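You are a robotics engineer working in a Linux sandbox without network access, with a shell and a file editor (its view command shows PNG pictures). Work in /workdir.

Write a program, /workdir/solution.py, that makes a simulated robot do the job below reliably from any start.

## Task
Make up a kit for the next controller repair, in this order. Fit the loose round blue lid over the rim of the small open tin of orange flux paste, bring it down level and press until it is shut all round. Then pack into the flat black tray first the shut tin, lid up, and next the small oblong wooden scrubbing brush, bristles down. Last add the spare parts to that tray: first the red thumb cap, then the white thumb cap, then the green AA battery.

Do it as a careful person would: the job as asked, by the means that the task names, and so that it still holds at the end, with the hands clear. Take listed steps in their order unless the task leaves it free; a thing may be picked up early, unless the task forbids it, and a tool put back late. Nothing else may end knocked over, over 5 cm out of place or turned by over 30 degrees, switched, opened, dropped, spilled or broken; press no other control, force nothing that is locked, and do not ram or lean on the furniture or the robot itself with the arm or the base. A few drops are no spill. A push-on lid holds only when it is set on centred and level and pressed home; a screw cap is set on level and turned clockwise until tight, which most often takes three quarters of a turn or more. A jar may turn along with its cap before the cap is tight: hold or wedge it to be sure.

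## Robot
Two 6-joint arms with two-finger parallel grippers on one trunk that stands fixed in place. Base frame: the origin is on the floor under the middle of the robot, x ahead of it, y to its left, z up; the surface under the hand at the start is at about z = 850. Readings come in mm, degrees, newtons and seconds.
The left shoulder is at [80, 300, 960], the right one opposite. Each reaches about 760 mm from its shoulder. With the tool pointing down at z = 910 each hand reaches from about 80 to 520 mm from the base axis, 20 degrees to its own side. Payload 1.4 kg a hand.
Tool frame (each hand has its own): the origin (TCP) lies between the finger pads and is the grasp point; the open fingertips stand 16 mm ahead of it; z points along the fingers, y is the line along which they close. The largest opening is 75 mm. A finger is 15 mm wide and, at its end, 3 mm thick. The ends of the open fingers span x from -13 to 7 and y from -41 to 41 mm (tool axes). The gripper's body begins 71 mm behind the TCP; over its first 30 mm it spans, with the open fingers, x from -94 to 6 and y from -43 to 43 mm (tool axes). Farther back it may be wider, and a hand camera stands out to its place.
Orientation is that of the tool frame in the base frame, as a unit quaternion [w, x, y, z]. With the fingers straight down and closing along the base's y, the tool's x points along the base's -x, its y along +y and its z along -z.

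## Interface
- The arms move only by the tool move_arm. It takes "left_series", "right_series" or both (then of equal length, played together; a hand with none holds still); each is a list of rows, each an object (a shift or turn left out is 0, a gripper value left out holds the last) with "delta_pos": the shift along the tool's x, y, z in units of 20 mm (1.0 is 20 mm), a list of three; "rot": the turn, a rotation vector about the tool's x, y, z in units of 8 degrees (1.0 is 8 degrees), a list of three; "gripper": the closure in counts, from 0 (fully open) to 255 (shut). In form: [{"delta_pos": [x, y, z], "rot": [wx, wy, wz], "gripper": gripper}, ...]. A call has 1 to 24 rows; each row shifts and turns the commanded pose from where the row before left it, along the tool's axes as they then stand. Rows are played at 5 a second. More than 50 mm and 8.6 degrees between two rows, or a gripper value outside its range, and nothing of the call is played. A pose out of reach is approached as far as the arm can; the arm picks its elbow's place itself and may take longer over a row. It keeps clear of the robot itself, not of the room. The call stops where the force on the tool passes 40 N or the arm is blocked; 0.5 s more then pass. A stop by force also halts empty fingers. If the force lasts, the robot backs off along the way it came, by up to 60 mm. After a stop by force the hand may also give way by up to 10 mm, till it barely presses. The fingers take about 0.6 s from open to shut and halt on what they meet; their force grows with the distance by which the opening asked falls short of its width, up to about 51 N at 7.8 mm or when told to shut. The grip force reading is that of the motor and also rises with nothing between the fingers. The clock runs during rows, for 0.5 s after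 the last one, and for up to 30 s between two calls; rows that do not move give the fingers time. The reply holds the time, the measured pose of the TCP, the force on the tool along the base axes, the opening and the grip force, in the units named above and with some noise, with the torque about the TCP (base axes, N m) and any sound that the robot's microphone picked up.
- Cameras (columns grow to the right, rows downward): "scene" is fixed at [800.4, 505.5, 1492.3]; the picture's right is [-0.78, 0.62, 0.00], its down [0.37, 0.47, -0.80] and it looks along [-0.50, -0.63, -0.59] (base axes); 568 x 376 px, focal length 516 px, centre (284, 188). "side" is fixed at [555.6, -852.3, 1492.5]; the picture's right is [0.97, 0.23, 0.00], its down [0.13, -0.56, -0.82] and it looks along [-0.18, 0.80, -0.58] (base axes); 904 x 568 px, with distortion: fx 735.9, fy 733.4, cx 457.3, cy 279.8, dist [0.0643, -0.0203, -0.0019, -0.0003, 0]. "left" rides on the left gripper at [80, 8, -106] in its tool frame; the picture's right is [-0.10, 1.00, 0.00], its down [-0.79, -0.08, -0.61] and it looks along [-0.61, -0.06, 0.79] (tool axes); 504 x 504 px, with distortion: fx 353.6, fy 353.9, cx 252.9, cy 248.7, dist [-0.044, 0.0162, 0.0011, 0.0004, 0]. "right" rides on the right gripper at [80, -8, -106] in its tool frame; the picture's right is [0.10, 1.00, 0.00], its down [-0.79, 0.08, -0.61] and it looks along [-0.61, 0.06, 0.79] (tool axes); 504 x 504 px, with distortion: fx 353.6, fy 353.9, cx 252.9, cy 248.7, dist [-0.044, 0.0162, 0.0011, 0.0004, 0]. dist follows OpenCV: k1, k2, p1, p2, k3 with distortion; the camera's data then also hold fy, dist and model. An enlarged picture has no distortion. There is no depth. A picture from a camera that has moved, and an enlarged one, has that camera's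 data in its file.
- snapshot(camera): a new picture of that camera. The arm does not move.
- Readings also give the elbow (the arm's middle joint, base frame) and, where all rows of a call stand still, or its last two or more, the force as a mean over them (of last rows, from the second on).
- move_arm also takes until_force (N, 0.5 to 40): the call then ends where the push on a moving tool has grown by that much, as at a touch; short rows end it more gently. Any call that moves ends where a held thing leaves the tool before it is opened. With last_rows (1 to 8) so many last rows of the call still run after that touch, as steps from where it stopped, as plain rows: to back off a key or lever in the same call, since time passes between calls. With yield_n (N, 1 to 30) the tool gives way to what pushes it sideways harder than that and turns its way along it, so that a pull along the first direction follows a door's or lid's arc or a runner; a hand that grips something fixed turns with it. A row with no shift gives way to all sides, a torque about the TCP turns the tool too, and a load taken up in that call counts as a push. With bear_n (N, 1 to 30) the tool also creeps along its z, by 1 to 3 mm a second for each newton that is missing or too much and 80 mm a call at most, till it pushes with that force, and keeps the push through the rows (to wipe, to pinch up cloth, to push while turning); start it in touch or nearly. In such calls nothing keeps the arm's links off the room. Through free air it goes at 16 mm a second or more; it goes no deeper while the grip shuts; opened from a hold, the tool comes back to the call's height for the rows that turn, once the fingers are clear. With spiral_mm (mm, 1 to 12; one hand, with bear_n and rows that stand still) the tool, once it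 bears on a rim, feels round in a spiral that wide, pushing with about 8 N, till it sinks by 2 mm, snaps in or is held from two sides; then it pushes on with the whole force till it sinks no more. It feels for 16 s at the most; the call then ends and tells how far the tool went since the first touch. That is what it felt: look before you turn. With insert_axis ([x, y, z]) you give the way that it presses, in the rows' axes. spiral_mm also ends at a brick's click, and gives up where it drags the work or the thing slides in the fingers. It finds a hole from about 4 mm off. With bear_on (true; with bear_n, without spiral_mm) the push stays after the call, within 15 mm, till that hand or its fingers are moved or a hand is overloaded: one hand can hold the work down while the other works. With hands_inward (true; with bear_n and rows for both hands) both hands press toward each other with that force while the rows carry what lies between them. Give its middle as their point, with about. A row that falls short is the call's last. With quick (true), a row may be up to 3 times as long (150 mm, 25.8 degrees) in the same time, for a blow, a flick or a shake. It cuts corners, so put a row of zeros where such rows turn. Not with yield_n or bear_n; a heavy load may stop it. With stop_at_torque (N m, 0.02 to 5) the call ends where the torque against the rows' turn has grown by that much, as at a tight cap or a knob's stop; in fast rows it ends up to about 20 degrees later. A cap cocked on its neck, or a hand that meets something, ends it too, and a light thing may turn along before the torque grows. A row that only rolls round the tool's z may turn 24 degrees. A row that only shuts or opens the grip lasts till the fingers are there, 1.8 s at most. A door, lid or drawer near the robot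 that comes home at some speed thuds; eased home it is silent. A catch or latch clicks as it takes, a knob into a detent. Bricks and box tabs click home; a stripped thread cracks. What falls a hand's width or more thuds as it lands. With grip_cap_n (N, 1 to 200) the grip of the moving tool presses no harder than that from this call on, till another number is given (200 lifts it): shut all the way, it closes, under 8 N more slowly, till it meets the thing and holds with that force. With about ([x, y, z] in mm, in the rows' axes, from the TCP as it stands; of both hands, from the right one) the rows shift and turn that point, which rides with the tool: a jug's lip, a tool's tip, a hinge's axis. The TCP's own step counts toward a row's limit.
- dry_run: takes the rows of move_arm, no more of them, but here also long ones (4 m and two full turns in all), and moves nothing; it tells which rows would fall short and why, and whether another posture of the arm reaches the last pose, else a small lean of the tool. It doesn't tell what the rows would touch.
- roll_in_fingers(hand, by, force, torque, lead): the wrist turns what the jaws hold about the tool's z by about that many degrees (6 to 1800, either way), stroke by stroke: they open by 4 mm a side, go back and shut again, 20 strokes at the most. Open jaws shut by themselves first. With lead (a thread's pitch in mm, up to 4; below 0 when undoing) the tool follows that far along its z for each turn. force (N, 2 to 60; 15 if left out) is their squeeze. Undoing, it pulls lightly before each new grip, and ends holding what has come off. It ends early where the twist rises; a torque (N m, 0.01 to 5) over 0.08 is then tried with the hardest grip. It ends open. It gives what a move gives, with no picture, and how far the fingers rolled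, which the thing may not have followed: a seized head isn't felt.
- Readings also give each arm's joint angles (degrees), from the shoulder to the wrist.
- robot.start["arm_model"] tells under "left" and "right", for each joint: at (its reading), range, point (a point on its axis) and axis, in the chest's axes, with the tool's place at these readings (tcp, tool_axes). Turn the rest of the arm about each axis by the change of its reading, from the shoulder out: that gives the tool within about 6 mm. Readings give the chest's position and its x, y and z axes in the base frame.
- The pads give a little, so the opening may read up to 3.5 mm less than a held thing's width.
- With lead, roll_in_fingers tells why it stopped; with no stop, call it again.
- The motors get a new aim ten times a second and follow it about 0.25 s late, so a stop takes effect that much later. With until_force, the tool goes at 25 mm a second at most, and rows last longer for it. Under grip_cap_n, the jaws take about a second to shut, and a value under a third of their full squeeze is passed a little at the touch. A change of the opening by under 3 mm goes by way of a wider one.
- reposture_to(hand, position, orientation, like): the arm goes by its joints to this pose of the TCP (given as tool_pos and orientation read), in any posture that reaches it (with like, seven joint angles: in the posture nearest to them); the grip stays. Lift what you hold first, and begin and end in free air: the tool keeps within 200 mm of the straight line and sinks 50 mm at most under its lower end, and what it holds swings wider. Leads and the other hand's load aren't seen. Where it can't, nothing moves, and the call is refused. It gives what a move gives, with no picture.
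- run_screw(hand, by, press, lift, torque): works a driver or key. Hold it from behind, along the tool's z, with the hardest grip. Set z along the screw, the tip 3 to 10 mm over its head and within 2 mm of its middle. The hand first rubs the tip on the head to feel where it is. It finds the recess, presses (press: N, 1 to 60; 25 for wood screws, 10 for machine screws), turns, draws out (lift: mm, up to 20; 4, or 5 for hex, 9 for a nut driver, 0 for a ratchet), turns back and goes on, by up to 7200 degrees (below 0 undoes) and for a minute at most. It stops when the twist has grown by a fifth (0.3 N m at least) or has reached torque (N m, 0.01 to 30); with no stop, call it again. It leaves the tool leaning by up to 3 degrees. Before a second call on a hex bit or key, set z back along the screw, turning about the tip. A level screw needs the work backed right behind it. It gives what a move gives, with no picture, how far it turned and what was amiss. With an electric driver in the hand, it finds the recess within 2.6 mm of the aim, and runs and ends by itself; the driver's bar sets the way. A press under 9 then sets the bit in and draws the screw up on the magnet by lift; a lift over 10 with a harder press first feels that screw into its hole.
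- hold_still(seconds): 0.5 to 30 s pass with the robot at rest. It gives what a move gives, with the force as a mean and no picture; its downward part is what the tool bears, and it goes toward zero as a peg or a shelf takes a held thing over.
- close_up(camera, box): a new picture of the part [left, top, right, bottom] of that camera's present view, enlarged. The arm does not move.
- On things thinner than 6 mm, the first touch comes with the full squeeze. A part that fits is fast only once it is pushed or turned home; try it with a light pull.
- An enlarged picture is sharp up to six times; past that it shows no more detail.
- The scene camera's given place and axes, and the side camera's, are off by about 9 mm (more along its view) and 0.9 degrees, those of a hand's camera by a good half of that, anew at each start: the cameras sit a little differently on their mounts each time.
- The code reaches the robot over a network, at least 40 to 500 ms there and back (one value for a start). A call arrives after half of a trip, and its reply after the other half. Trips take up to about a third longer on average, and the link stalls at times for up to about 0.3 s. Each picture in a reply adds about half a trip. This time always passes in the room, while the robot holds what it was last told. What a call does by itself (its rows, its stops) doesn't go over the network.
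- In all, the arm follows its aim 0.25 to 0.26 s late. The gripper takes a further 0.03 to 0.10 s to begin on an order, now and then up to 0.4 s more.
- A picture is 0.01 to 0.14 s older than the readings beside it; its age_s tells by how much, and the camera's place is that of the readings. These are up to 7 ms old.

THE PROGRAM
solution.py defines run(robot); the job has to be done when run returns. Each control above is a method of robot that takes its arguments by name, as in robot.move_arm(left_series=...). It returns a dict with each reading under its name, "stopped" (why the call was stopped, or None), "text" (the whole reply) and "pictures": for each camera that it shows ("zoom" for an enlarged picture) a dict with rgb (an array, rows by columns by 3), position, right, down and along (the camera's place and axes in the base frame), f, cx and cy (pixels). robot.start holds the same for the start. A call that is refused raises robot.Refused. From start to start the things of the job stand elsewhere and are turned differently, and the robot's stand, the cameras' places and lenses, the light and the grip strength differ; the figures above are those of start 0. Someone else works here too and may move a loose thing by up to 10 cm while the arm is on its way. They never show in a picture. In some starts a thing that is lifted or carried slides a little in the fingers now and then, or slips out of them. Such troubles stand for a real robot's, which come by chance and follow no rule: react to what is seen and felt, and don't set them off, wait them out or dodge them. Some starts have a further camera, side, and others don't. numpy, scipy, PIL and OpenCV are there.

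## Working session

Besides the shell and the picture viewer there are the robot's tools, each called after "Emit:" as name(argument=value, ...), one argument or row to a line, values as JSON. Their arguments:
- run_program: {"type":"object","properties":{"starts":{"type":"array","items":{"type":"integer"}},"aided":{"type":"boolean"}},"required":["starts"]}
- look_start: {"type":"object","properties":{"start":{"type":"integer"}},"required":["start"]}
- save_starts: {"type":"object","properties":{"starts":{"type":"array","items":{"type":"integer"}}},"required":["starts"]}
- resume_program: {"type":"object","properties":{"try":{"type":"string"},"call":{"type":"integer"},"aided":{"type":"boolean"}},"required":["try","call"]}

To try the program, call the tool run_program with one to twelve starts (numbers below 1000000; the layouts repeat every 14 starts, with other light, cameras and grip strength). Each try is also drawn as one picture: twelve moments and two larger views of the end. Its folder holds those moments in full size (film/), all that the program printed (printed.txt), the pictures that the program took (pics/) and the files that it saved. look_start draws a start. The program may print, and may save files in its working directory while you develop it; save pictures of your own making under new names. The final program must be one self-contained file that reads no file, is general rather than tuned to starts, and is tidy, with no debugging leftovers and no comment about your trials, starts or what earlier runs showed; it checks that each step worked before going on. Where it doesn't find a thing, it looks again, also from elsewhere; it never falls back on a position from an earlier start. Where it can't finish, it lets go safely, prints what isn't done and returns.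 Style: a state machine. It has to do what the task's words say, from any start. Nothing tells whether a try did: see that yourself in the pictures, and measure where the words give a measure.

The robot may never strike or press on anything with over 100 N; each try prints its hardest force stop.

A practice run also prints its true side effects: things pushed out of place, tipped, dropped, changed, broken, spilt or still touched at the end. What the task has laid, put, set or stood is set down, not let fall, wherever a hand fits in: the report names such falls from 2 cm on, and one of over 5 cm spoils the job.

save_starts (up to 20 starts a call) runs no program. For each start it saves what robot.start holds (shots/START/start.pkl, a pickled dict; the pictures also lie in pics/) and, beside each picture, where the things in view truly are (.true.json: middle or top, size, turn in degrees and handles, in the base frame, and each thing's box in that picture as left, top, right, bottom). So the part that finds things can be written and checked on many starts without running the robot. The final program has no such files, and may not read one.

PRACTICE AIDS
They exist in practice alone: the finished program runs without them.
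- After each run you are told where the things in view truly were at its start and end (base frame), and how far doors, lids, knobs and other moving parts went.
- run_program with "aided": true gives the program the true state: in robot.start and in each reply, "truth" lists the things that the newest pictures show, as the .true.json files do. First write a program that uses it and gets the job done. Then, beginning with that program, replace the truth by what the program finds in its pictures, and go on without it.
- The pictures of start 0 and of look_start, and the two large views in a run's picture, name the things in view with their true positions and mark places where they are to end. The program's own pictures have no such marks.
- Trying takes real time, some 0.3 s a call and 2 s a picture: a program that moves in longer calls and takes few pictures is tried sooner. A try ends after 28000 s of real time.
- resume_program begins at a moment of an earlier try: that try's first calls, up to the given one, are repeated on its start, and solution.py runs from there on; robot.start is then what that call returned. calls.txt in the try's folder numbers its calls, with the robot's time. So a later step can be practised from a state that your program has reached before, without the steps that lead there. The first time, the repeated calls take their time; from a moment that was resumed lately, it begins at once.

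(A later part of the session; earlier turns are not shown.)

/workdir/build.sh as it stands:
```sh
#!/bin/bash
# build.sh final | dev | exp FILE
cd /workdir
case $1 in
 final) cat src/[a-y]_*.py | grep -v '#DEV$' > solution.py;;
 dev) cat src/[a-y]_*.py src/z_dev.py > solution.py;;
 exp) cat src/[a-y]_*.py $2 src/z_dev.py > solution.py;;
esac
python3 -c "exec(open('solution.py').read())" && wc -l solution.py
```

```bash
cd /workdir && cat src/d_*.py
```

```text
# ---------------------------------------------------------------------------- the arms

HEADING, LEAN, ROLL = 3, 4, 5
FULL_OPENING = 75.0
VIEWING_HEIGHT = 130.0
TRAVEL_HEIGHT = 60.0   # of the empty hand
CARRY_HEIGHT = 43.0    # of the foot of a load
PINCH = np.array([0.0, 0.0, 10.5])
FINGER_OUTLINE = np.array([[6.3, 18.0, -37.1], [6.2, 7.56, -11.7], [6.1, 2.82, 15.4], [6.1, 0.0, 15.4],
                           [-4.7, 0.0, 15.3], [-17.9, 0.0, 1.0], [-35.2, 1.1, -19.0]])


class Setback(Exception):
    """A step did not work out and has to be taken up afresh."""


def tool_pose(stances):
    """Poses from stances: x, y and z of the point between the fingertips, heading, forward lean and roll."""
    stances = np.asarray(stances, float)
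    angles = stances[..., [HEADING, ROLL, LEAN]] * [1, 1, -1]
    axes = Rotation.from_euler("ZXY", angles, degrees=True).as_matrix() * [-1, 1, -1]
    return frame(stances[..., :3] - axes @ PINCH, axes)


def stance_of(poses):
    angles = Rotation.from_matrix(poses[..., :3, :3] * [-1, 1, -1]).as_euler("ZXY", degrees=True)
    return np.concatenate([poses[..., :3, :3] @ PINCH + poses[..., :3, 3], angles[..., [0, 2, 1]] * [1, -1, 1]], -1)


def tip_drop(lean):
    """How far the lowest corner of the fingertips lies under the point between them."""
    return toward(lean) @ [5.0, 6.1]


def both_fingers(points, opening):
    return np.array([(points + [0, opening / 2, 0]) * [1, side, 1] for side in (1, -1)])


def fit_mount(picture, mount):
    """The twist by which a hand camera sits off its stated mount, from the outline of the open fingers."""
    view = View(picture, np.eye(4))
    darkness = view.channel((-1, 0, 0))
    points, normals = [], []
    for sense, corners in zip((1, -1), carry(inv(mount), both_fingers(FINGER_OUTLINE, FULL_OPENING))):
        for start, end, count in zip(corners, corners[1:], (8, 8, 1, 3, 6, 6)):
            points.extend(np.linspace(start, end, count + 2)[1:-1])
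            normals.extend([unit(view.project(end) - view.project(start))[::-1] * [-sense, sense]] * count)
    points, normals = np.array(points), np.array(normals)
    shifts = grid(np.arange(-14, 14.1, 0.8), np.arange(-14, 14.1, 0.8), np.arange(-22, 23, 2))
    pixels = view.project(points + shifts[:, None])
    contrast = sample(darkness, pixels - 3 * normals) - sample(darkness, pixels + 3 * normals)
    pose = frame(shifts[np.clip(contrast, -20, 20).sum(1).argmax()])
    for reach in (6, 4, 3, 2):
        targets, _ = find_edges(darkness, view.project(carry(pose, points)), normals, reach)
        pose, _, left = fit_pose(view, pose, points, normals, targets, np.eye(4), [4, 4, 7, 0.35, 0.35, 0.35], 0.4)
    note('mount', twist_between(np.eye(4), inv(pose)), np.mean(abs(left) < 1))  #DEV
    return twist_between(np.eye(4), inv(pose)) if np.mean(abs(left) < 1) > 0.65 else None


class Linkage:
    """An arm's links: where its joints lie at a tool pose, and how much room they have left."""

    def __init__(self, model, chest):
        used = np.any(model["axis"], axis=1)
        base, shoulder, elbow, knuckle, hinge, flange = carry(chest, model["point"])[used]
        tool = chest @ frame(model["tcp"], np.transpose(model["tool_axes"]))
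        wrist = flange + tool[:3, 2] * ((hinge - flange) @ tool[:3, 2])
        self.base = np.r_[base[:2], shoulder[2]]
        self.offset, self.upper, self.fore, self.link = norm(
            np.diff([self.base, shoulder, elbow, knuckle, wrist], axis=0), axis=1)
        self.wrist = carry(inv(tool), wrist)
        limits, readings = np.array(model["range"])[used, 1], np.array(model["at"])[used]
        self.most_bend = angle_between(knuckle - elbow, wrist - knuckle) + limits[3] - readings[3]
        self.most_twist = limits[5]
        self.most_stretch = self.upper + self.fore - 9   # a straighter arm shakes

    def joints(self, poses):
        """A point on each joint's axis, and the axes."""
        along = poses[..., :3, 2]
        wrist = poses[..., :3, :3] @ self.wrist + poses[..., :3, 3]
        outward = unit((wrist - self.base) * [1, 1, 0])
        across = np.cross(UP, outward)
        hinge = unit(np.cross(along, across))
        knuckle = wrist - self.link * np.cross(across, hinge)
        shoulder = self.base + self.offset * outward
        span = knuckle - shoulder
        stretch = norm(span, axis=-1, keepdims=True)
        ahead = (stretch ** 2 + self.upper ** 2 - self.fore ** 2) / (2 * stretch)
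        rise = np.sqrt(np.maximum(self.upper ** 2 - ahead ** 2, 0))
        elbow = shoulder + (span * ahead + np.cross(span, across) * rise) / stretch
        return (self.base, shoulder, elbow, knuckle, wrist, wrist), (UP, across, across, across, hinge, along)

    def slack(self, poses):
        """Roughly how many mm the poses lie inside the arm's reach."""
        (_, shoulder, elbow, knuckle, wrist, _), axes = self.joints(poses)
        return np.min([self.most_stretch - norm(knuckle - shoulder, axis=-1),
                       2 * (self.most_bend - 4 - angle_between(knuckle - elbow, wrist - knuckle)),
                       2 * (self.most_twist - 6 - angle_between(axes[4], -poses[..., :3, 0]))], axis=0)

    def drawn_in(self, pose):
        """The pose, drawn toward the shoulder by as much as it would overstretch the arm."""
        (_, shoulder, _, knuckle, _, _), _ = self.joints(pose)
        span = knuckle - shoulder
        return shifted(pose, *unit(span[:2]) * min(self.most_stretch - norm(span), 0))

    def slopes(self, pose, rider=None):
        """The twist of the tool, or of a frame that rides with it, per degree of each joint and per mm of shift."""
        point = (pose if rider is None else rider)[:3, 3]
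        turns = [np.r_[np.cross(np.radians(axis), point - origin), axis] for origin, axis in zip(*self.joints(pose))]
        return np.c_[np.transpose(turns), np.eye(6, 3)]

    def turns(self, start, end):
        """How far each joint turns between two poses that lie close together."""
        return np.linalg.lstsq(self.slopes(end)[:, :6], twist_between(start, end), rcond=1e-3)[0]


class Calibration:
    """A Kalman filter over the errors in an arm's readings and the places of the things it has seen."""

    SPREAD = np.array([0.6, 0.7, 0.8, 1.6, 1.6, 3.0, 1.0, 1.0, 2.0])
    DRIFT = np.array([0.03, 0.05, 0.05, 0.1, 0.1, 0.1, 0.4, 0.4, 0.4])

    def __init__(self):
        self.slots = {}
        self.state = np.zeros(9)
        self.spread = np.diag(self.SPREAD ** 2)

    @property
    def errors(self):
        return self.state[:9]

    def forget(self, thing):
        self.slots.pop(thing, None)

    def update(self, thing, sighting, foot, slopes):
        """Take in a sighting of a thing that stands level at a height. Gives its pose, or None if it does not."""
        self.spread[:9, :9] += np.diag(self.DRIFT ** 2)
        is_new = thing not in self.slots
        if is_new:
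            self.slots[thing] = len(self.state) + np.arange(2)
            self.state = np.r_[self.state, sighting.pose[:2, 3]]
            self.spread = block_diag(self.spread, 1e4 * np.eye(2))
        slot, yaw = self.slots[thing], yaw_of(sighting.pose)
        model = np.zeros((5, len(self.state)))
        model[:, :9], model[:2, slot] = slopes[:5], -np.eye(2)
        gap = twist_between(sighting.pose, level_frame(*self.state[slot], foot, yaw))[:5]
        weight = inv(model @ self.spread @ model.T + sighting.spread[:5, :5] + 0.3 * np.eye(5))
        note('  calib', thing.name, 'new' if is_new else '', gap, 'chi', gap @ weight @ gap, 'mis', sighting.misfit)  #DEV
        if gap @ weight @ gap > 30:
            self.forget(thing)
            return None if is_new else self.update(thing, sighting, foot, slopes)
        gain = self.spread @ model.T @ weight
        self.state += gain @ gap
        self.spread -= gain @ model @ self.spread
        return level_frame(*self.state[slot], foot, yaw + slopes[5] @ gain[:9] @ gap)


class Arm:
    """One arm with its gripper and camera. Its poses are corrected for the errors found so far."""

    START_HEIGHT = 36.0
    JOINT_PACE = 4.0   # degrees a row
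    FRICTION_LAG = np.array([0.12, 0.6, 0.4, 0.22, 0.22, 0.25])   # by so much each joint trails its command
    STIFFNESS = np.array([80.0, 80.0, 80.0, 10.0, 10.0, 10.0])    # in N m per radian

    def __init__(self, robot, side):
        start = robot.start
        self.robot, self.side = robot, side
        self.origin = UP * ((start["left_tool_pos"][2] + start["right_tool_pos"][2]) / 2 - self.START_HEIGHT)
        chest = frame(start["chest position"] - self.origin, np.transpose(start["chest axes"]))
        self.linkage = Linkage(start["arm_model"][side], chest)
        self.base = self.linkage.base[:2]
        self.calibration = Calibration()
        self.lag = np.zeros(6)
        self.read(start)
        self.stated_mount = inv(self.reading) @ self.camera_pose(start["pictures"][side])
        self.mount_fits = []
        self.load = self.hold = None
        aside = 38 * np.sign(self.base[1])
        self.rest = tool_pose([*self.base + 300 * toward(aside), 100, aside, 10, 0])

    def read(self, reply):
        turn = Rotation.from_quat(np.roll(reply[f"{self.side}_orientation"], -1))
        self.reading = frame(reply[f"{self.side}_tool_pos"] - self.origin, turn.as_matrix())
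        self.opening = reply[f"{self.side}_grip_width"]

    def camera_pose(self, picture):
        axes = Rotation.from_matrix(np.transpose([picture["right"], picture["down"], picture["along"]]))
        return frame(picture["position"] - self.origin, axes.as_matrix())

    def error_at(self, pose):
        return self.linkage.slopes(pose) @ self.calibration.errors

    @property
    def pose(self):
        return nudge(self.reading, self.error_at(self.reading))

    @property
    def load_pose(self):
        return self.pose @ inv(self.hold)

    @property
    def mount(self):
        return self.stated_mount @ nudge(np.eye(4), np.median(self.mount_fits or [np.zeros(6)], axis=0))

    def play(self, rows, **options):
        """Play rows, and give the text of the reply."""
        reply = self.robot.move_arm(**{f"{self.side}_series": rows}, **options)
        self.read(reply)
        if reply["stopped"]:
            self.lag = np.zeros(6)
            raise Setback(f"the {self.side} arm was stopped: {reply['stopped']}")
        return reply["text"]

    def wait(self):
        self.read(self.robot.hold_still(seconds=1.0))

    def follow(self, commands):
        steps = (twist_between(np.eye(4), inv(start) @ end) for start, end in pairwise(commands))
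        return self.play([{"delta_pos": (step[:3] / 20).tolist(), "rot": (step[3:] / 8).tolist()} for step in steps])

    def take_up_lag(self, start, end, gain):
        """Update by how much each joint trails its command, and give the command that ends at a pose."""
        most = self.FRICTION_LAG * [1, norm(end[:2, 3] - self.base) / 480, 1, 1, 1, 1]   # the shoulder's grows with reach
        self.lag = np.clip(self.lag + gain * self.linkage.turns(start, end), -most, most)
        return nudge(end, self.linkage.slopes(end)[:, :6] @ self.lag)

    def move(self, goal, pace=30.0):
        """Go straight to a pose by at most so many mm a row, easing in and out so as not to shake the arm."""
        self.check_grip()
        goal = self.linkage.drawn_in(goal)
        way, step = np.linspace(stance_of(self.pose), stance_of(goal), 20, retstep=True)
        least = max(norm(step[:3]) / pace, norm(step[3:]) / 5.5)
        clock = np.cumsum([0] + [max(least, *abs(self.linkage.turns(*pair)) / self.JOINT_PACE)
                                 for pair in pairwise(tool_pose(way))])
        for first, last in pairwise(np.linspace(0, clock[-1], int(clock[-1] / 21) + 2)):
            speeds = np.convolve(np.ones(int(last - first) + 1), [0, 1, 2, 2, 1])
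            times = first + (last - first) * speeds.cumsum() / speeds.sum()
            stances = np.transpose([np.interp(times, clock, column) for column in way.T])
            aims = [nudge(pose, -self.error_at(pose)) for pose in tool_pose(stances)]
            self.follow([self.take_up_lag(*pair, 5.0) for pair in pairwise(aims[:1] + aims)])
        self.take_up_lag(self.pose, goal, 1.0)
        note('  move', self.side, way[-1], 'off', stance_of(self.pose) - way[-1], 'F', _LOG[-1][2][self.side + '_contact_force'], 'w', self.opening)  #DEV

    def settle(self, goal, tolerance, tries=3, pace=8.0):
        """Go to a pose, and make up for what the soft joints fall short by."""
        for _ in range(tries):
            gap = stance_of(self.linkage.drawn_in(goal)) - stance_of(self.pose)
            if max(norm(gap[:3]), norm(gap[3:]) / 1.5) < tolerance:
                break
            self.move(goal, pace)

    def clear_of_things(self, pose):
        """The pose, raised as far as the hand and its load need to pass over the things on the bench."""
        lack = CARRY_HEIGHT - (pose @ inv(self.hold))[2, 3] if self.load else TRAVEL_HEIGHT - stance_of(pose)[2]
        return shifted(pose, z=max(lack, 0))

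    def lift(self):
        self.settle(self.clear_of_things(self.pose), 3.5, 2, pace=12.0)

    def travel(self, goal):
        """Go to a pose by a way that leads over the things on the bench."""
        if apart(self.pose, goal) > 15 or norm(twist_between(self.pose, goal)[3:]) > 15:
            self.lift()
            self.move(self.clear_of_things(goal), 20.0 if self.load else 35.0)
        self.settle(goal, 4.0, 2, pace=15.0)

    def grip(self, opening, force=30):
        counts = int(np.clip(round(255 * (1 - opening / FULL_OPENING)), 0, 255))
        self.play([{"gripper": counts}, {}], grip_cap_n=force)
        note('  grip', opening, force, '->', self.opening, stance_of(self.pose))  #DEV

    def press(self, force):
        """Bear straight down on the load by bending each soft joint, and ease off. Tell whether it snapped."""
        levers = np.degrees(self.linkage.slopes(self.pose, self.load_pose)[2, :6]) / 1000
        bends = np.degrees(-force * levers / self.STIFFNESS)
        ramp = [self.reading]
        for _ in range(9):
            ramp.append(nudge(ramp[-1], self.linkage.slopes(ramp[-1])[:, :6] @ bends / 9))
        text = self.follow(ramp + ramp[-1:] * 5 + ramp[::-1])
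        self.take_up_lag(self.reading, ramp[0], 1.0)
        note('  press', force, stance_of(self.pose), 'snap' in text, tru('lid', 'tin'))  #DEV
        return "snap" in text

    def view_of(self, picture):
        pose = self.pose
        view = View(picture, pose @ self.mount)
        roots = [[6, 45, -72], [6, 0, -72], [-60, 0, -72]]
        for finger in both_fingers(np.vstack([FINGER_OUTLINE, roots]), self.opening):
            view.hide(carry(pose, finger), 0.5)
        return view

    def take(self, picture):
        self.reading = self.camera_pose(picture) @ inv(self.stated_mount)
        return self.view_of(picture)

    def snapshot(self):
        picture = self.robot.snapshot(camera=self.side)["pictures"][self.side]
        if len(self.mount_fits) < 5 and self.opening > FULL_OPENING - 1:
            fit = fit_mount(picture, self.stated_mount)
            if fit is not None:
                self.mount_fits.append(fit)
        return self.take(picture)

    def close_up(self, thing, pose):
        """An enlarged picture round a thing at a pose, or None if the camera does not face it."""
        box = self.view_of(self.robot.start["pictures"][self.side]).box_round(carry(pose, thing.points), 12)
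        return box and self.take(self.robot.close_up(camera=self.side, box=box)["pictures"]["zoom"])

    def past_load(self, view):
        if view and self.load:
            view.hide(carry(self.load_pose, self.load.points), 1.0)
        return view

    def has_load(self):
        return self.load is not None and self.opening > 0.5 * self.load.grip_width

    def check_grip(self):
        if self.load and not self.has_load():
            raise Setback(f"the {self.load.name} is not in the fingers")

    def check_load(self):
        """Make sure that the load is still held, and see whether it has slid in the fingers."""
        self.check_grip()
        view = self.load.edge and self.close_up(self.load, self.load_pose)
        sighting = view and best_of(measure(self.load, view, shifted(self.load_pose, z=-slide), 10.0, held=True)
                                    for slide in (0, 6, 12))
        note('  load', sighting and (twist_between(self.load_pose, sighting.pose), sighting.misfit, place_of(sighting.pose), round(tilt_of(sighting.pose), 1)), tru(self.load.name))  #DEV
        if sighting:
            self.hold = inv(sighting.pose) @ self.pose
```

```bash
cd /workdir && cat src/e_*.py src/f_*.py
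```

```text
# ---------------------------------------------------------------------------- planning

LEANS = np.arange(10, 56, 5.0)
FINGER_POINTS = np.array([[6, 3, 15.4], [-5, 3, 15.3], [6, 4.5, 6], [-11, 3, 8], [6, 6, -3], [-18, 3, 1],
                          [6, 7.5, -12], [-27, 4, -9], [6, 12, -24], [6, 18, -37], [6, 24, -50]])
BODY_POINTS = np.vstack([grid([6], [-43, 0, 43], [-71]), grid([91], [-20, 20], [-101]), grid([103], [-20, 20], [-117])])


def footprint(thing, pose):
    """An obstacle: the ends of a line on the bench, the radius round it, and its height."""
    half = toward(yaw_of(pose)) * (thing.size[0] - thing.size[1]) / 2
    return pose[:2, 3] - half, pose[:2, 3] + half, thing.size[1] / 2, pose[2, 3] + thing.size[2]


def tray_corners(tray):
    return carry(tray, np.c_[[[1, 1], [-1, 1], [-1, -1], [1, -1]] * (TRAY_HALF - TRAY_WALL / 2), np.zeros(4)])[:, :2]


def tray_walls(tray):
    corners = tray_corners(tray)
    return [(corners[k - 1], corners[k], TRAY_WALL / 2, TRAY_HEIGHT) for k in range(4)]


def clearance(points, obstacles):
    """For each set of points, the least distance to any obstacle."""
    least = np.full(len(points), 999.0)
    for start, end, radius, height in obstacles:
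        offsets, line = points[..., :2] - start, end - start
        along = np.clip(offsets @ line / max(line @ line, 1e-6), 0, 1)
        beside = norm(offsets - along[..., None] * line, axis=-1) - radius
        least = np.minimum(least, np.maximum(beside, 2 * (points[..., 2] - height)).min(1))
    return least


def room_round(thing, poses, obstacles):
    spine = grid(np.unique(np.linspace(-0.5, 0.5, 7) * (thing.size[0] - thing.size[1])), [0], [-99])
    return clearance(carry(poses, spine), obstacles) - thing.size[1] / 2


def approach_opening(thing):
    return min(FULL_OPENING, thing.size[1] * 1.6 + 12)


def release_opening(thing):
    return min(FULL_OPENING, thing.size[1] + 14)


def shortfall(values, wanted):
    return np.maximum(wanted - values, 0) ** 2


def crowding(hands, opening, obstacles):
    """The cost of hand poses for coming close to other things."""
    fingers = carry(hands, np.vstack(both_fingers(FINGER_POINTS, opening)))
    room = np.minimum(clearance(fingers, obstacles), clearance(carry(hands, BODY_POINTS), obstacles) - 10)
    return shortfall(room, 12) / 8 + 3 * shortfall(room, 3)


def effort(arm, hands, opening, obstacles):
    """How awkward hand poses are: near the end of the reach, twisted, close to the bench or crowded."""
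    slack = np.minimum(arm.linkage.slack(hands), arm.linkage.slack(shifted(hands, z=CARRY_HEIGHT)) + 10)
    stances = stance_of(hands)
    twist = wrap(stances[:, HEADING] - bearing(stances[:, :2] - arm.base))
    tips = carry(hands, np.vstack(both_fingers(FINGER_POINTS[:2], opening)))
    return (shortfall(slack, 25) / 100 + shortfall(slack, 3) + (twist / 40) ** 2 + (stances[:, ROLL] / 10) ** 2
            + shortfall(carry(hands, BODY_POINTS)[..., 2].min(1), 20) / 6 + shortfall(tips[..., 2].min(1), 0)
            + crowding(hands, opening, obstacles))


def possible_holds(thing):
    """Holds on a thing, the lean of each, and how much less secure each is than the best."""
    if thing.oblong:
        shifts = np.linspace(-1, 1, 7) * (thing.size[0] / 2 - 20)
        shift, skew, end, lean = grid(shifts, np.arange(-30, 31, 5), [0, 180], LEANS).T
    else:
        shift, skew, end, lean = grid([0], [0], np.arange(0, 360, 5), LEANS).T
    holds = tool_pose(np.c_[shift, 0 * shift, thing.grip_height + tip_drop(lean), end + skew, lean, 0 * lean])
    return holds, lean, (shift / 8) ** 2 + (skew / 6) ** 2 + ((lean - 20) / 14) ** 2 + shortfall(-lean, -40) / 25


def squared(hold):
    """The hold on an oblong thing once the closing fingers have centred it and turned it in line with them."""
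    along, _, height, heading, lean, _ = stance_of(hold)
    return tool_pose([along, 0, height, 180 * round(heading / 180), lean, 0])


@dataclass
class Grasp:
    arm: Arm
    hold: np.ndarray
    cost: float = 0.0


def plan_grasps(arms, thing, pose, obstacles):
    """For each arm and lean the best way to take a thing, unless it is much worse than another."""
    holds, leans, risks = possible_holds(thing)
    grasps = []
    for arm in arms:
        turns_first = norm((stance_of(pose @ holds) - stance_of(arm.pose))[:, 3:], axis=1) > 4
        costs = risks + effort(arm, pose @ holds, approach_opening(thing), obstacles) + 1.5 * turns_first
        choices = (np.where(leans == lean, costs, np.inf).argmin() for lean in LEANS)
        grasps += [Grasp(arm, holds[choice], costs[choice]) for choice in choices]
    return [grasp for grasp in grasps if grasp.cost < min(other.cost for other in grasps) + 40]


class Slots:
    """The ways to put a thing in the tray: for each a grasp, a pose and a cost."""

    def __init__(self, thing, grasps, tray, obstacles):
        self.thing = thing
        inside = TRAY_HALF - TRAY_WALL - thing.size[1] / 2 - 7
        x, y, turn = grid(*(np.linspace(-half, half, 15) for half in inside), np.arange(-75, 76, 15)).T
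        spots = carry(tray, np.c_[x, y, 0 * x])[:, :2]
        poses, costs = [], []
        for grasp in grasps:
            yaws = bearing(spots - grasp.arm.base) + turn - stance_of(grasp.hold)[HEADING]
            poses.append(level_frame(*spots.T, TRAY_FLOOR, yaws))
            costs.append(grasp.cost + self.tightness(poses[-1], obstacles)
                         + effort(grasp.arm, poses[-1] @ grasp.hold, release_opening(thing), obstacles))
        which, where = np.nonzero(np.array(costs) < np.min(costs) + 12)
        self.grasps = [grasps[index] for index in which]
        self.poses, self.costs = np.array(poses)[which, where], np.array(costs)[which, where]
        self.hands = self.poses @ np.array([grasp.hold for grasp in self.grasps])
        self.regions = (np.round(x / 30) + 100 * np.round(y / 30))[where]

    def tightness(self, poses, obstacles):
        room = room_round(self.thing, poses, obstacles)
        return shortfall(room, 14) / 6 + 10 * shortfall(room, 4)

    def best_beside(self, obstacles):
        """The cheapest way, as index and cost, for each region of the tray when more things lie in it."""
        costs = (self.costs + self.tightness(self.poses, obstacles)
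                 + crowding(self.hands, release_opening(self.thing), obstacles))
        order = costs.argsort()
        return [(index, costs[index]) for index in order[np.unique(self.regions[order], return_index=True)[1]]]


def plan_packing(queue):
    """The grasp and the pose in the tray for the first of a queue of Slots that leave room for the others."""
    beam = [(0.0, [])]
    for slots in queue:
        grown = []
        for total, picks in beam:
            laid = [footprint(earlier.thing, earlier.poses[pick]) for earlier, pick in zip(queue, picks)]
            grown += [(total + cost, picks + [pick]) for pick, cost in slots.best_beside(laid)]
        beam = sorted(grown)[:30]
    note('plan', beam[0][0], [(q.grasps[i].arm.side, round(stance_of(q.grasps[i].hold)[LEAN]), round(q.costs[i])) for q, i in zip(queue, beam[0][1])], stance_of(queue[0].grasps[beam[0][1][0]].hold))  #DEV
    pick = beam[0][1][0]
    return queue[0].grasps[pick], queue[0].poses[pick]


def plan_seat(arm, hold, tin, obstacles):
    """The best pose on the tin for the lid held in a given way, and its cost."""
    seats = level_frame(*tin[:2, 3], LID_SEAT, np.arange(0, 360, 5))
    costs = effort(arm, seats @ hold, FULL_OPENING, obstacles)
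    return seats[costs.argmin()], costs.min()


def plan_hooking(arm, seat, obstacles):
    """Poses that fit the lid: tilted, its low edge goes down beside the rim, draws the tin in, and levels out."""
    steps = ((6, 12, 22), (6, 12, 15), (-6, 12, 14.5), (-10, 4, 12.5), (-10.5, 0, 11))   # offset, tilt, low edge

    def lid_poses(side):
        low = np.r_[toward(bearing(seat[:2, 3] - arm.base) + side), 0]
        return np.array([nudge(on_floor(seat, edge + LID_BORE * np.sin(np.radians(tilt))),
                               np.r_[offset * low, tilt * np.cross(UP, low)]) for offset, tilt, edge in steps])

    def cost(poses):
        return (effort(arm, poses @ arm.hold, FULL_OPENING, obstacles).mean()
                + shortfall(room_round(LID, poses[-1:], obstacles), 25).sum() / 20)

    return min(lid_poses(90), lid_poses(-90), key=cost)


def viewing_pose(arm, point):
    """A pose from which the hand camera looks steeply down on a point, clear of the fingers."""
    heading = bearing(point - arm.base)
    lean, short = grid(np.arange(15, 36, 5), np.arange(20, 300, 10)).T
    back = VIEWING_HEIGHT * np.tan(np.radians(lean)) + short
    poses = tool_pose(np.c_[point - back[:, None] * toward(heading),
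                            np.tile([VIEWING_HEIGHT, heading], (len(lean), 1)), lean, 0 * lean])
    return poses[(shortfall(arm.linkage.slack(poses), 15) + short + 3 * lean).argmin()]


# ---------------------------------------------------------------------------- keeping track of the bench


class Bench:
    """Where the tray and the things were last seen, and the ways of looking for them."""

    def __init__(self, robot):
        self.robot = robot
        self.arms = [Arm(robot, side) for side in ("left", "right")]
        self.poses = {}
        self.askew = set()   # things that do not stand level on the bench or the tray's floor
        self.tray = None

    def obstacles(self, *but):
        things = [footprint(thing, pose) for thing, pose in self.poses.items() if thing not in but]
        return things + tray_walls(self.tray)

    def floor_under(self, pose):
        return TRAY_FLOOR * (abs((inv(self.tray) @ pose)[:2, 3]) < TRAY_HALF).all()

    def is_packed(self, thing):
        spread = abs(carry(inv(self.tray) @ self.poses[thing], thing.points)[:, :2])
        return thing not in self.askew and (spread < TRAY_HALF + 6).all()

    def expect(self, thing, pose):
        """Note that a thing has been handled and should now be near a pose."""
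        self.poses[thing] = on_floor(pose, self.floor_under(pose))
        for arm in self.arms:
            arm.calibration.forget(thing)

    def record(self, thing, pose):
        """Note a thing's pose; of those that look alike, take the one turned least from the last."""
        turn = yaw_of(self.poses.get(thing, pose)) - yaw_of(pose)
        self.poses[thing] = pose @ level_frame(0, 0, 0, turn - thing.oblong * wrap(turn, 180))

    def park(self, but=None):
        for arm in self.arms:
            if arm is not but and apart(arm.pose, arm.rest) > 30:
                arm.travel(arm.rest)

    def arms_for(self, point):
        """The arms, that one first which is better placed to look at a point."""
        return sorted(self.arms, key=lambda arm: norm(point - arm.base) + norm(point - arm.pose[:2, 3]) / 4)

    def face(self, arm, point):
        self.park(but=arm)
        arm.travel(viewing_pose(arm, point))

    def fixed_views(self):
        self.park()
        names = [name for name in ("side", "scene") if name in self.robot.start["pictures"]]
        pictures = [self.robot.snapshot(camera=name)["pictures"][name] for name in names]
        return [View(picture, self.arms[0].camera_pose(picture)) for picture in pictures]

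    def survey(self, things):
        """Get rough places of things from the fixed cameras, and tell whether a hand camera finds the tray."""
        views = self.fixed_views()
        for thing in things:
            found = [match for view in views for match in candidates(thing, view)]
            if found and thing not in self.poses:
                self.poses[thing] = on_floor(min(found, key=lambda match: match.misfit).pose)
        trays = [find_tray(view, WORK_AREA.mean(0), 280, range(0, 180, 3), 3.0) for view in views]
        guesses = [pose for pose, _ in sorted(trays, key=lambda tray: -tray[1].sum())]
        note('overview', {t.name: place_of(p) for t, p in self.poses.items()}, [(place_of(t[0]), t[1]) for t in trays])  #DEV
        if self.tray is None:
            self.tray = guesses[0]
        for point in chain((guess[:2, 3] for guess in guesses), SWEEP):
            arm = self.arms_for(point)[0]
            self.face(arm, point)
            if self.see_tray(arm, point):
                return True
        return False

    def see_tray(self, arm, point):
        """Look for the tray round a point with a hand camera. What lies in it moves along."""
        view = arm.past_load(arm.snapshot())
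        rough, _ = find_tray(view, point, 130, range(0, 180, 3), 2.5)
        fits = [find_tray(view, guess[:2, 3], span, yaw_of(guess) + np.arange(-4, 5), 1.5)
                for guess, span in ((self.tray, 18), (rough, 6))]
        pose, walls = fits[int(fits[1][1].sum() > fits[0][1].sum() + 0.3)]
        note('  tray', place_of(pose), walls, 'wide', place_of(fits[1][0]), fits[1][1], tru('tray'))  #DEV
        if min(walls[:2].max(), walls[2:].max()) < 0.2 or walls.sum() < 1:
            return False
        change = pose @ level_frame(0, 0, 0, 90 * round((yaw_of(self.tray) - yaw_of(pose)) / 90)) @ inv(self.tray)
        self.poses.update({thing: change @ old for thing, old in self.poses.items() if self.floor_under(old)})
        self.tray = pose
        self.see_neighbours(view, arm.load)
        return True

    def see_neighbours(self, view, *but):
        """Refresh the places of the other things that a hand picture shows clearly."""
        for thing, old in self.poses.items():
            matches = [] if thing in but else candidates(thing, view, self.floor_under(old))
            near = [match.pose for match in matches
                    if match.misfit < 0.4 and apart(match.pose, old) < 130 and view.looks_down_on(match.pose)]
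            if near:
                self.record(thing, on_floor(near[0], self.floor_under(near[0])))

    def examine(self, arm, thing, guess):
        """Measure a thing in a close-up round a guess at its pose, and tell whether it is there."""
        view = arm.past_load(arm.close_up(thing, guess))
        sighting = view and (measure(thing, view, guess) or measure_tipped(thing, view, guess))
        if not sighting:
            note('  examine failed', thing.name, place_of(guess), tru(thing.name))  #DEV
            return False
        if tilt_of(sighting.pose) > 60:
            middle = carry(sighting.pose, thing.size[2] / 2 * UP)
            pose, askew = level_frame(*middle - 14 * UP), middle[2] > 24
            note('  TOPPLED', middle)  #DEV
        else:
            slopes = arm.linkage.slopes(arm.pose, sighting.pose)
            level = arm.calibration.update(thing, sighting, self.floor_under(sighting.pose), slopes)
            pose, askew = (sighting.pose, True) if level is None else (level, False)
        self.record(thing, pose)
        self.askew = self.askew | {thing} if askew else self.askew - {thing}
        note('seen', thing.name, place_of(self.poses[thing]), f'ASKEW {tilt_of(pose):.0f}' * int(askew), tru(thing.name))  #DEV
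        return True

    def see(self, arm, thing):
        """Look for a thing with a hand camera from where it is."""
        view = arm.past_load(arm.snapshot())
        guesses = [match.pose for match in candidates(thing, view, 0, HEIGHT_LEEWAY) if view.looks_down_on(match.pose)]
        last_seen = [self.poses[thing]] if thing in self.poses else []
        if not any(self.examine(arm, thing, guess) for guess in guesses[:3] + last_seen):
            note('NOT SEEN', thing.name, tru(thing.name))  #DEV
            return False
        view.pose = arm.pose @ arm.mount
        self.see_neighbours(view, thing, arm.load)
        return True

    def outlooks(self, thing):
        """Arms and points to look at: where the thing was, where the fixed cameras suggest, and all over."""
        if thing in self.poses:
            point = self.poses[thing][:2, 3]
            yield from ((arm, point) for arm in self.arms_for(point) if norm(point - arm.base) < 750)
        found = [match for view in self.fixed_views() for match in candidates(thing, view)[:2]]
        for point in chain((match.pose[:2, 3] for match in sorted(found, key=lambda match: match.misfit)), SWEEP):
            yield self.arms_for(point)[0], point

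    def find(self, thing):
        """Look for a thing until a hand camera has measured it."""
        for arm, point in self.outlooks(thing):
            self.face(arm, point)
            if self.see(arm, thing):
                return
        raise Setback(f"the {thing.name} was not found")
```

```bash
cd /workdir && cat src/g_*.py src/z_*.py; cat sm.py ed.py n.sh
```

```text
# ---------------------------------------------------------------------------- the job


class State(Enum):
    SURVEY = auto()
    FIND_LID = auto()
    FIND_NEXT = auto()
    APPROACH = auto()
    GRASP = auto()
    ALIGN_LID = auto()
    FIT_LID = auto()
    PRESS_LID = auto()
    CHECK_LID = auto()
    CARRY = auto()
    SET_DOWN = auto()
    INSPECT = auto()
    RECOVER = auto()
    GIVE_UP = auto()
    DONE = auto()


class Job:
    """The state machine. Each state has a method of its name that acts, checks and gives the next state."""

    MOST_VISITS = 16     # of one state for one thing
    MOST_SETBACKS = 6    # with one thing

    def __init__(self, robot):
        self.troubles = (Setback, robot.Refused)
        self.bench = Bench(robot)
        self.arm = self.bench.arms[0]
        self.thing = LID
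        self.hold = self.goal = None
        self.tray_known = self.tin_shut = False
        self.packed = []
        self.visits = Counter()

    def run(self):
        state = State.SURVEY
        while state is not State.DONE:
            self.visits[state, self.thing] += 1
            if self.visits[state, self.thing] > (self.MOST_SETBACKS if state is State.RECOVER else self.MOST_VISITS):
                state = State.GIVE_UP
            note('==', state.name, self.thing.name)  #DEV
            try:
                state = getattr(self, state.name.lower())()
            except self.troubles as trouble:
                note('SETBACK', trouble, tru(self.thing.name))  #DEV
                print(f"{state.name}: {trouble}")
                state = State.RECOVER

    def resume(self):
        return State.SURVEY if not self.tray_known else State.FIND_NEXT if self.tin_shut else State.FIND_LID

    def waiting(self):
        return [thing for thing in PACKING_ORDER if thing not in self.packed]

    def grasps_on(self, thing):
        if self.arm.load is thing:
            return [Grasp(self.arm, self.arm.hold)]
        return plan_grasps(self.bench.arms, thing, self.bench.poses[thing], self.bench.obstacles(thing))

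    def plan(self):
        """The grasp on the present thing and the pose that it is to go to, chosen to suit each other."""
        bench = self.bench
        if self.thing is LID:
            options = [(grasp, *plan_seat(grasp.arm, grasp.hold, bench.poses[TIN], bench.obstacles(LID, TIN)))
                       for grasp in self.grasps_on(LID)]
            return min(options, key=lambda option: option[0].cost + option[2])[:2]
        things = [thing for thing in self.waiting() if thing in bench.poses]
        return plan_packing([Slots(thing, self.grasps_on(thing), bench.tray, bench.obstacles(*things[:rank + 1]))
                             for rank, thing in enumerate(things)])

    def let_go(self):
        arm = self.arm
        self.bench.expect(arm.load, arm.load_pose)
        arm.grip(max(release_opening(arm.load), arm.opening + 10))
        arm.load = None
        arm.lift()
        arm.grip(FULL_OPENING)

    def lower_to(self, place):
        """Take the load over a place and bring it gently down there."""
        arm = self.arm
        arm.travel(arm.clear_of_things(place @ arm.hold))
        arm.check_load()
        arm.settle(shifted(place, z=TRAY_HEIGHT + 5) @ arm.hold, 2.5)
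        arm.move(shifted(place, z=3) @ arm.hold, pace=6.0)
        arm.settle(shifted(place, z=-1) @ arm.hold, 1.5, 2, pace=3.0)
        note('  down', place_of(arm.load_pose), tru(arm.load.name))  #DEV

    def free_hand(self):
        """Put back what the hand still holds, and lift it clear."""
        arm = self.arm
        arm.wait()
        if arm.has_load():
            self.lower_to(self.bench.poses[arm.load])
            self.let_go()
        elif arm.load:
            self.bench.expect(arm.load, arm.load_pose)
            arm.load = None
        arm.lift()
        arm.grip(FULL_OPENING)

    # The states

    def survey(self):
        self.tray_known = self.bench.survey(() if self.tin_shut else (LID, TIN, TAPE, *PACKING_ORDER[1:]))
        if not self.tray_known:
            raise Setback("the tray was not found")
        return self.resume()

    def find_lid(self):
        """Find the lid, and the tin too unless the lid lies on it."""
        bench, self.thing = self.bench, LID
        bench.find(LID)
        if TIN not in bench.poses or LID not in bench.askew:
            bench.find(TIN)
        return State.APPROACH

    def find_next(self):
        """Find the first thing that is not known to be packed. This also checks each set-down."""
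        if not self.waiting():
            return State.INSPECT
        self.thing = self.waiting()[0]
        self.bench.find(self.thing)
        if self.thing is SHUT_TIN and self.bench.poses[SHUT_TIN][2, 3] < -LID_SEAT / 2:
            return State.CHECK_LID
        if not self.bench.is_packed(self.thing):
            return State.APPROACH
        self.packed.append(self.thing)
        return State.FIND_NEXT

    def approach(self):
        """Hover just over the thing and look again, as it may have been moved meanwhile."""
        thing, bench = self.thing, self.bench
        grasp, _ = self.plan()
        self.arm, self.hold = grasp.arm, grasp.hold
        expected = bench.poses[thing]
        bench.park(but=self.arm)
        self.arm.travel(shifted(expected, z=thing.size[2] - thing.grip_height + 18) @ self.hold)
        if not bench.see(self.arm, thing):
            return self.resume()
        return State.GRASP if norm(twist_between(expected, bench.poses[thing])) < 8 else State.APPROACH

    def grasp(self):
        thing, arm, place = self.thing, self.arm, self.bench.poses[self.thing]
        hand = place @ self.hold
        arm.grip(approach_opening(thing))
        arm.settle(shifted(hand, z=thing.size[2] - thing.grip_height + 5), 2.5)
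        arm.move(shifted(hand, z=3), pace=6.0)
        arm.settle(hand, 1.3, pace=3.0)
        arm.grip(0, thing.grip_force)
        hold = inv(place) @ arm.pose
        arm.load, arm.hold = thing, squared(hold) if thing.oblong else hold
        arm.check_load()
        if thing is LID and place[2, 3] > LID_SEAT - 4 and tilt_of(place) < 5:
            return State.PRESS_LID
        arm.lift()
        arm.check_load()
        return State.ALIGN_LID if thing is LID else State.CARRY

    def align_lid(self):
        """Bring the lid over the tin, and see both in the hand camera."""
        arm, bench = self.arm, self.bench
        _, self.goal = self.plan()
        hover = arm.clear_of_things(self.goal @ arm.hold)
        for distance, direction in ((12, 0), (70, -100), (70, 100)):
            arm.travel(shifted(hover, *distance * toward(stance_of(hover)[HEADING] + direction)))
            arm.check_load()
            if bench.see(arm, TIN):
                return State.FIT_LID if apart(arm.load_pose, bench.poses[TIN]) < 25 else State.ALIGN_LID
        raise Setback("the tin is not to be seen from the hand that holds the lid")

    def fit_lid(self):
        """Look once more from close by, hook the lid over the rim and bring it down level."""
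        arm, bench = self.arm, self.bench
        arm.settle(level_frame(*bench.poses[TIN][:2, 3], TIN.size[2] + 16, yaw_of(self.goal)) @ arm.hold, 2.0)
        arm.check_load()
        if not bench.examine(arm, TIN, bench.poses[TIN]):
            return State.ALIGN_LID
        seat = level_frame(*bench.poses[TIN][:2, 3], LID_SEAT, yaw_of(self.goal))
        above, hooked, *rest = plan_hooking(arm, seat, bench.obstacles(LID, TIN))
        arm.settle(above @ arm.hold, 1.2, pace=5.0)
        note('  hook above', tru('lid', 'tin'))  #DEV
        arm.settle(hooked @ arm.hold, 1.2, pace=2.0)
        note('  hook down', tru('lid', 'tin'))  #DEV
        for pose in rest:
            arm.move(pose @ arm.hold, pace=1.5)
            note('  hook', tru('lid', 'tin'))  #DEV
        bench.expect(TIN, arm.load_pose)
        return State.PRESS_LID

    def press_lid(self):
        """Press harder step by step until the lid snaps, as long as it lies level and goes down."""
        arm = self.arm
        for force, highest in ((8, LID_SEAT + 2.5), (19, LID_SEAT + 1.2), (28, LID_SEAT + 1.2)):
            if arm.press(force):
                break
            arm.check_load()
            if arm.load_pose[2, 3] > highest or tilt_of(arm.load_pose) > 5:
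                arm.lift()
                return State.ALIGN_LID
        self.let_go()
        self.bench.expect(SHUT_TIN, self.bench.poses.pop(LID))
        return State.CHECK_LID

    def check_lid(self):
        """See from above that the lid lies level and at the height that it has on the shut tin."""
        bench = self.bench
        bench.find(SHUT_TIN)
        self.tin_shut = SHUT_TIN not in bench.askew
        if self.tin_shut:
            bench.poses.pop(TIN, None)
        else:
            bench.expect(LID, bench.poses.pop(SHUT_TIN))
        return self.resume()

    def carry(self):
        """Take the load to the near side of the tray, and see where the tray and its contents are."""
        arm, centre = self.arm, self.bench.tray[:2, 3]
        heading = bearing(centre - arm.base)
        yaw = heading - stance_of(arm.hold)[HEADING]
        arm.travel(level_frame(*centre - 80 * toward(heading), CARRY_HEIGHT, yaw) @ arm.hold)
        self.tray_known = self.bench.see_tray(arm, centre)
        if not self.tray_known:
            raise Setback("the tray is not to be seen")
        return State.SET_DOWN if norm(self.bench.tray[:2, 3] - centre) < 30 else State.CARRY

    def set_down(self):
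        _, self.goal = self.plan()
        note('slot', place_of(self.goal))  #DEV
        self.lower_to(self.goal)
        self.let_go()
        return State.FIND_NEXT

    def inspect(self):
        """See that all of the kit still lies in the tray, and take the hands clear."""
        for thing in reversed(PACKING_ORDER):
            self.bench.find(thing)
            if not self.bench.is_packed(thing):
                self.packed.remove(thing)
        if self.waiting():
            return State.FIND_NEXT
        self.bench.park()
        print("The kit is made up.")
        return State.DONE

    def recover(self):
        self.free_hand()
        return self.resume()

    def give_up(self):
        for step in (self.free_hand, self.free_hand, self.bench.park):
            with suppress(*self.troubles):
                step()
        undone = [f"pack the {thing.name}" for thing in self.waiting()]
        print("Not done:", ", ".join(["shut the tin"] * (not self.tin_shut) + undone) or "the last check of the kit")
        return State.DONE


def run(robot):
    Job(robot).run()


# ---- development wrapper
import pickle as _pickle, traceback as _tb, time as _time
np.set_printoptions(suppress=True, linewidth=250, precision=1)
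_LOG = []; _NOTES = []; _TRUTH = {}
_NAMES = {'flux tin': 'tin', 'flux tin lid': 'lid', 'insulating tape': 'tape', 'board brush': 'brush', 'aa battery': 'battery', 'board tray': 'tray'}
def note(*a):
    s = f'[{len(_LOG)}] ' + ' '.join(f'{x:.2f}' if isinstance(x, (float, np.floating)) else str(x) for x in a)
    _NOTES.append(s)
    if globals().get('_ECHO'): print(s)
def place_of(p): return np.r_[p[:3, 3], yaw_of(p)]
def _take(r):
    caps = [t for t in r.get('truth', []) if t['name'] == 'spare thumb cap']
    if len(caps) == 2: _TRUTH['red'], _TRUTH['white'] = caps
    elif caps and 'red' in _TRUTH:
        _TRUTH[min(('red', 'white'), key=lambda k: norm(np.subtract(_TRUTH[k]['centre'], caps[0]['centre'])))] = caps[0]
    for t in r.get('truth', []):
        t['n'] = len(_LOG)
        if t['name'] in _NAMES: _TRUTH[_NAMES[t['name']]] = t
def tru(*keys):
    out = []
    for k in keys:
        k = {'blue lid': 'lid', 'open tin': 'tin', 'shut tin': 'lid', 'red thumb cap': 'red', 'white thumb cap': 'white', 'tape roll': 'tape'}.get(k, k)
        t = _TRUTH.get(k)
        if t: out.append(f"<{k}@{t['n']} {t.get('centre', t.get('top'))} yaw {t.get('yaw')} tilt {t.get('tilt')} z {t.get('foot_top_z')}>")
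    return ' '.join(out)
class _Proxy:
    def __init__(s, robot): s._r = robot; s.start = robot.start; s.Refused = robot.Refused; _take(robot.start)
    def __getattr__(s, name):
        def call(**k):
            try: r = getattr(s._r, name)(**k)
            except s.Refused as e:
                _LOG.append((name, k, str(e))); note('REFUSED', name, e); raise
            rr = dict(r); rr['pictures'] = {c: {a: b for a, b in p.items() if a != 'rgb'} for c, p in r.get('pictures', {}).items()}
            _LOG.append((name, k, rr)); _take(r)
            extra = [l for l in r['text'].split('\n') if not l.startswith(('t:', 'left_', 'right_', 'chest', 'left joints', 'right joints')) and 'times;' not in l and l != 'taken' and 'stops so far' not in l]
            if extra or r.get('stopped'): note('   TEXT', r.get('stopped'), extra)
            return r
        return call
_run = run
def run(robot):
    t0 = _time.process_time()
    try: _run(_Proxy(robot))
    except Exception: note(_tb.format_exc()); print(_tb.format_exc()[-700:])
    finally:
        if not globals().get('_ECHO'):
            st = dict(robot.start)
            _pickle.dump((st, _LOG), open('log.pkl', 'wb')); open('notes.txt', 'w').write('\n'.join(_NOTES) + '\n')
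        print('calls', len(_LOG), 'pics', sum(n in ('snapshot', 'close_up') for n, _, _ in _LOG), 'cpu', round(_time.process_time() - t0))
# sm.py RUNPREFIX : compact summary
import sys,glob,re,os
AB={'SURVEY':'S','FIND_LID':'F','FIND_NEXT':'f','APPROACH':'a','GRASP':'G','ALIGN_LID':'l','FIT_LID':'H','PRESS_LID':'P','CHECK_LID':'K','CARRY':'c','SET_DOWN':'D ','INSPECT':'I','RECOVER':'!','GIVE_UP':'GIVEUP'}
for d in sorted(glob.glob(f'/workdir/runs/{sys.argv[1]}*'),key=lambda d:(d.split('_start')[0],int(d.split('start')[1]))):
    if not os.path.exists(d+'/notes.txt'): continue
    L=open(d+'/notes.txt').read().split('\n')
    print(os.path.basename(d),''.join(AB.get(l.split()[2],l.split()[2]) for l in L if '] == ' in l),'|',' / '.join(open(d+'/printed.txt').read().strip().split('\n')[-2:])[:150])
    ev=[re.sub(r' +',' ',re.sub(r'<.*','',l))[:110] for l in L if re.search('SETBACK|NOT SEEN|ASKEW|TOPPLED|REFUSED|TEXT|Error|failed',l) and 'heard: snap' not in l]
    for e in ev[:int(os.environ.get('N',6))]: print('     ',e)
    if len(ev)>6: print('      ...',len(ev))
def sub(f,a,b):
    f='/workdir/src/'+{'a':'a_geometry','b':'b_things','c':'c_vision','d':'d_arm','e':'e_plan','f':'f_bench','g':'g_job','z':'z_dev'}[f]+'.py'
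    s=open(f).read()
    if isinstance(a,tuple):
        i=s.index(a[0]); j=s.index(a[1],i+1) if a[1] else len(s); s=s[:i]+b+s[j:]
    else:
        assert s.count(a)==1,(f,a,s.count(a)); s=s.replace(a,b)
    open(f,'w').write(s)
#!/bin/bash
# n.sh run from to [grep -v pattern]
awk -v a=${2:-0} -v b=${3:-99999} -F'[][]' '/^\[/{n=$2+0} n>=a && n<=b' /workdir/runs/$1/notes.txt | sed -e 's/  */ /g; s/np.float64(\([0-9]*\.[0-9][0-9]\?\)[0-9]*)/\1/g; s/array//g; s/\. / /g; s/\.0\([],> ]\)/\1/g; s/\[ /[/g; s/ \]/]/g; s/,//g' | grep -Ev "${4:-^$}" | cut -c1-${W:-200}
```

```bash
cd /workdir && ./build.sh dev
```

```text
1425 solution.py
```

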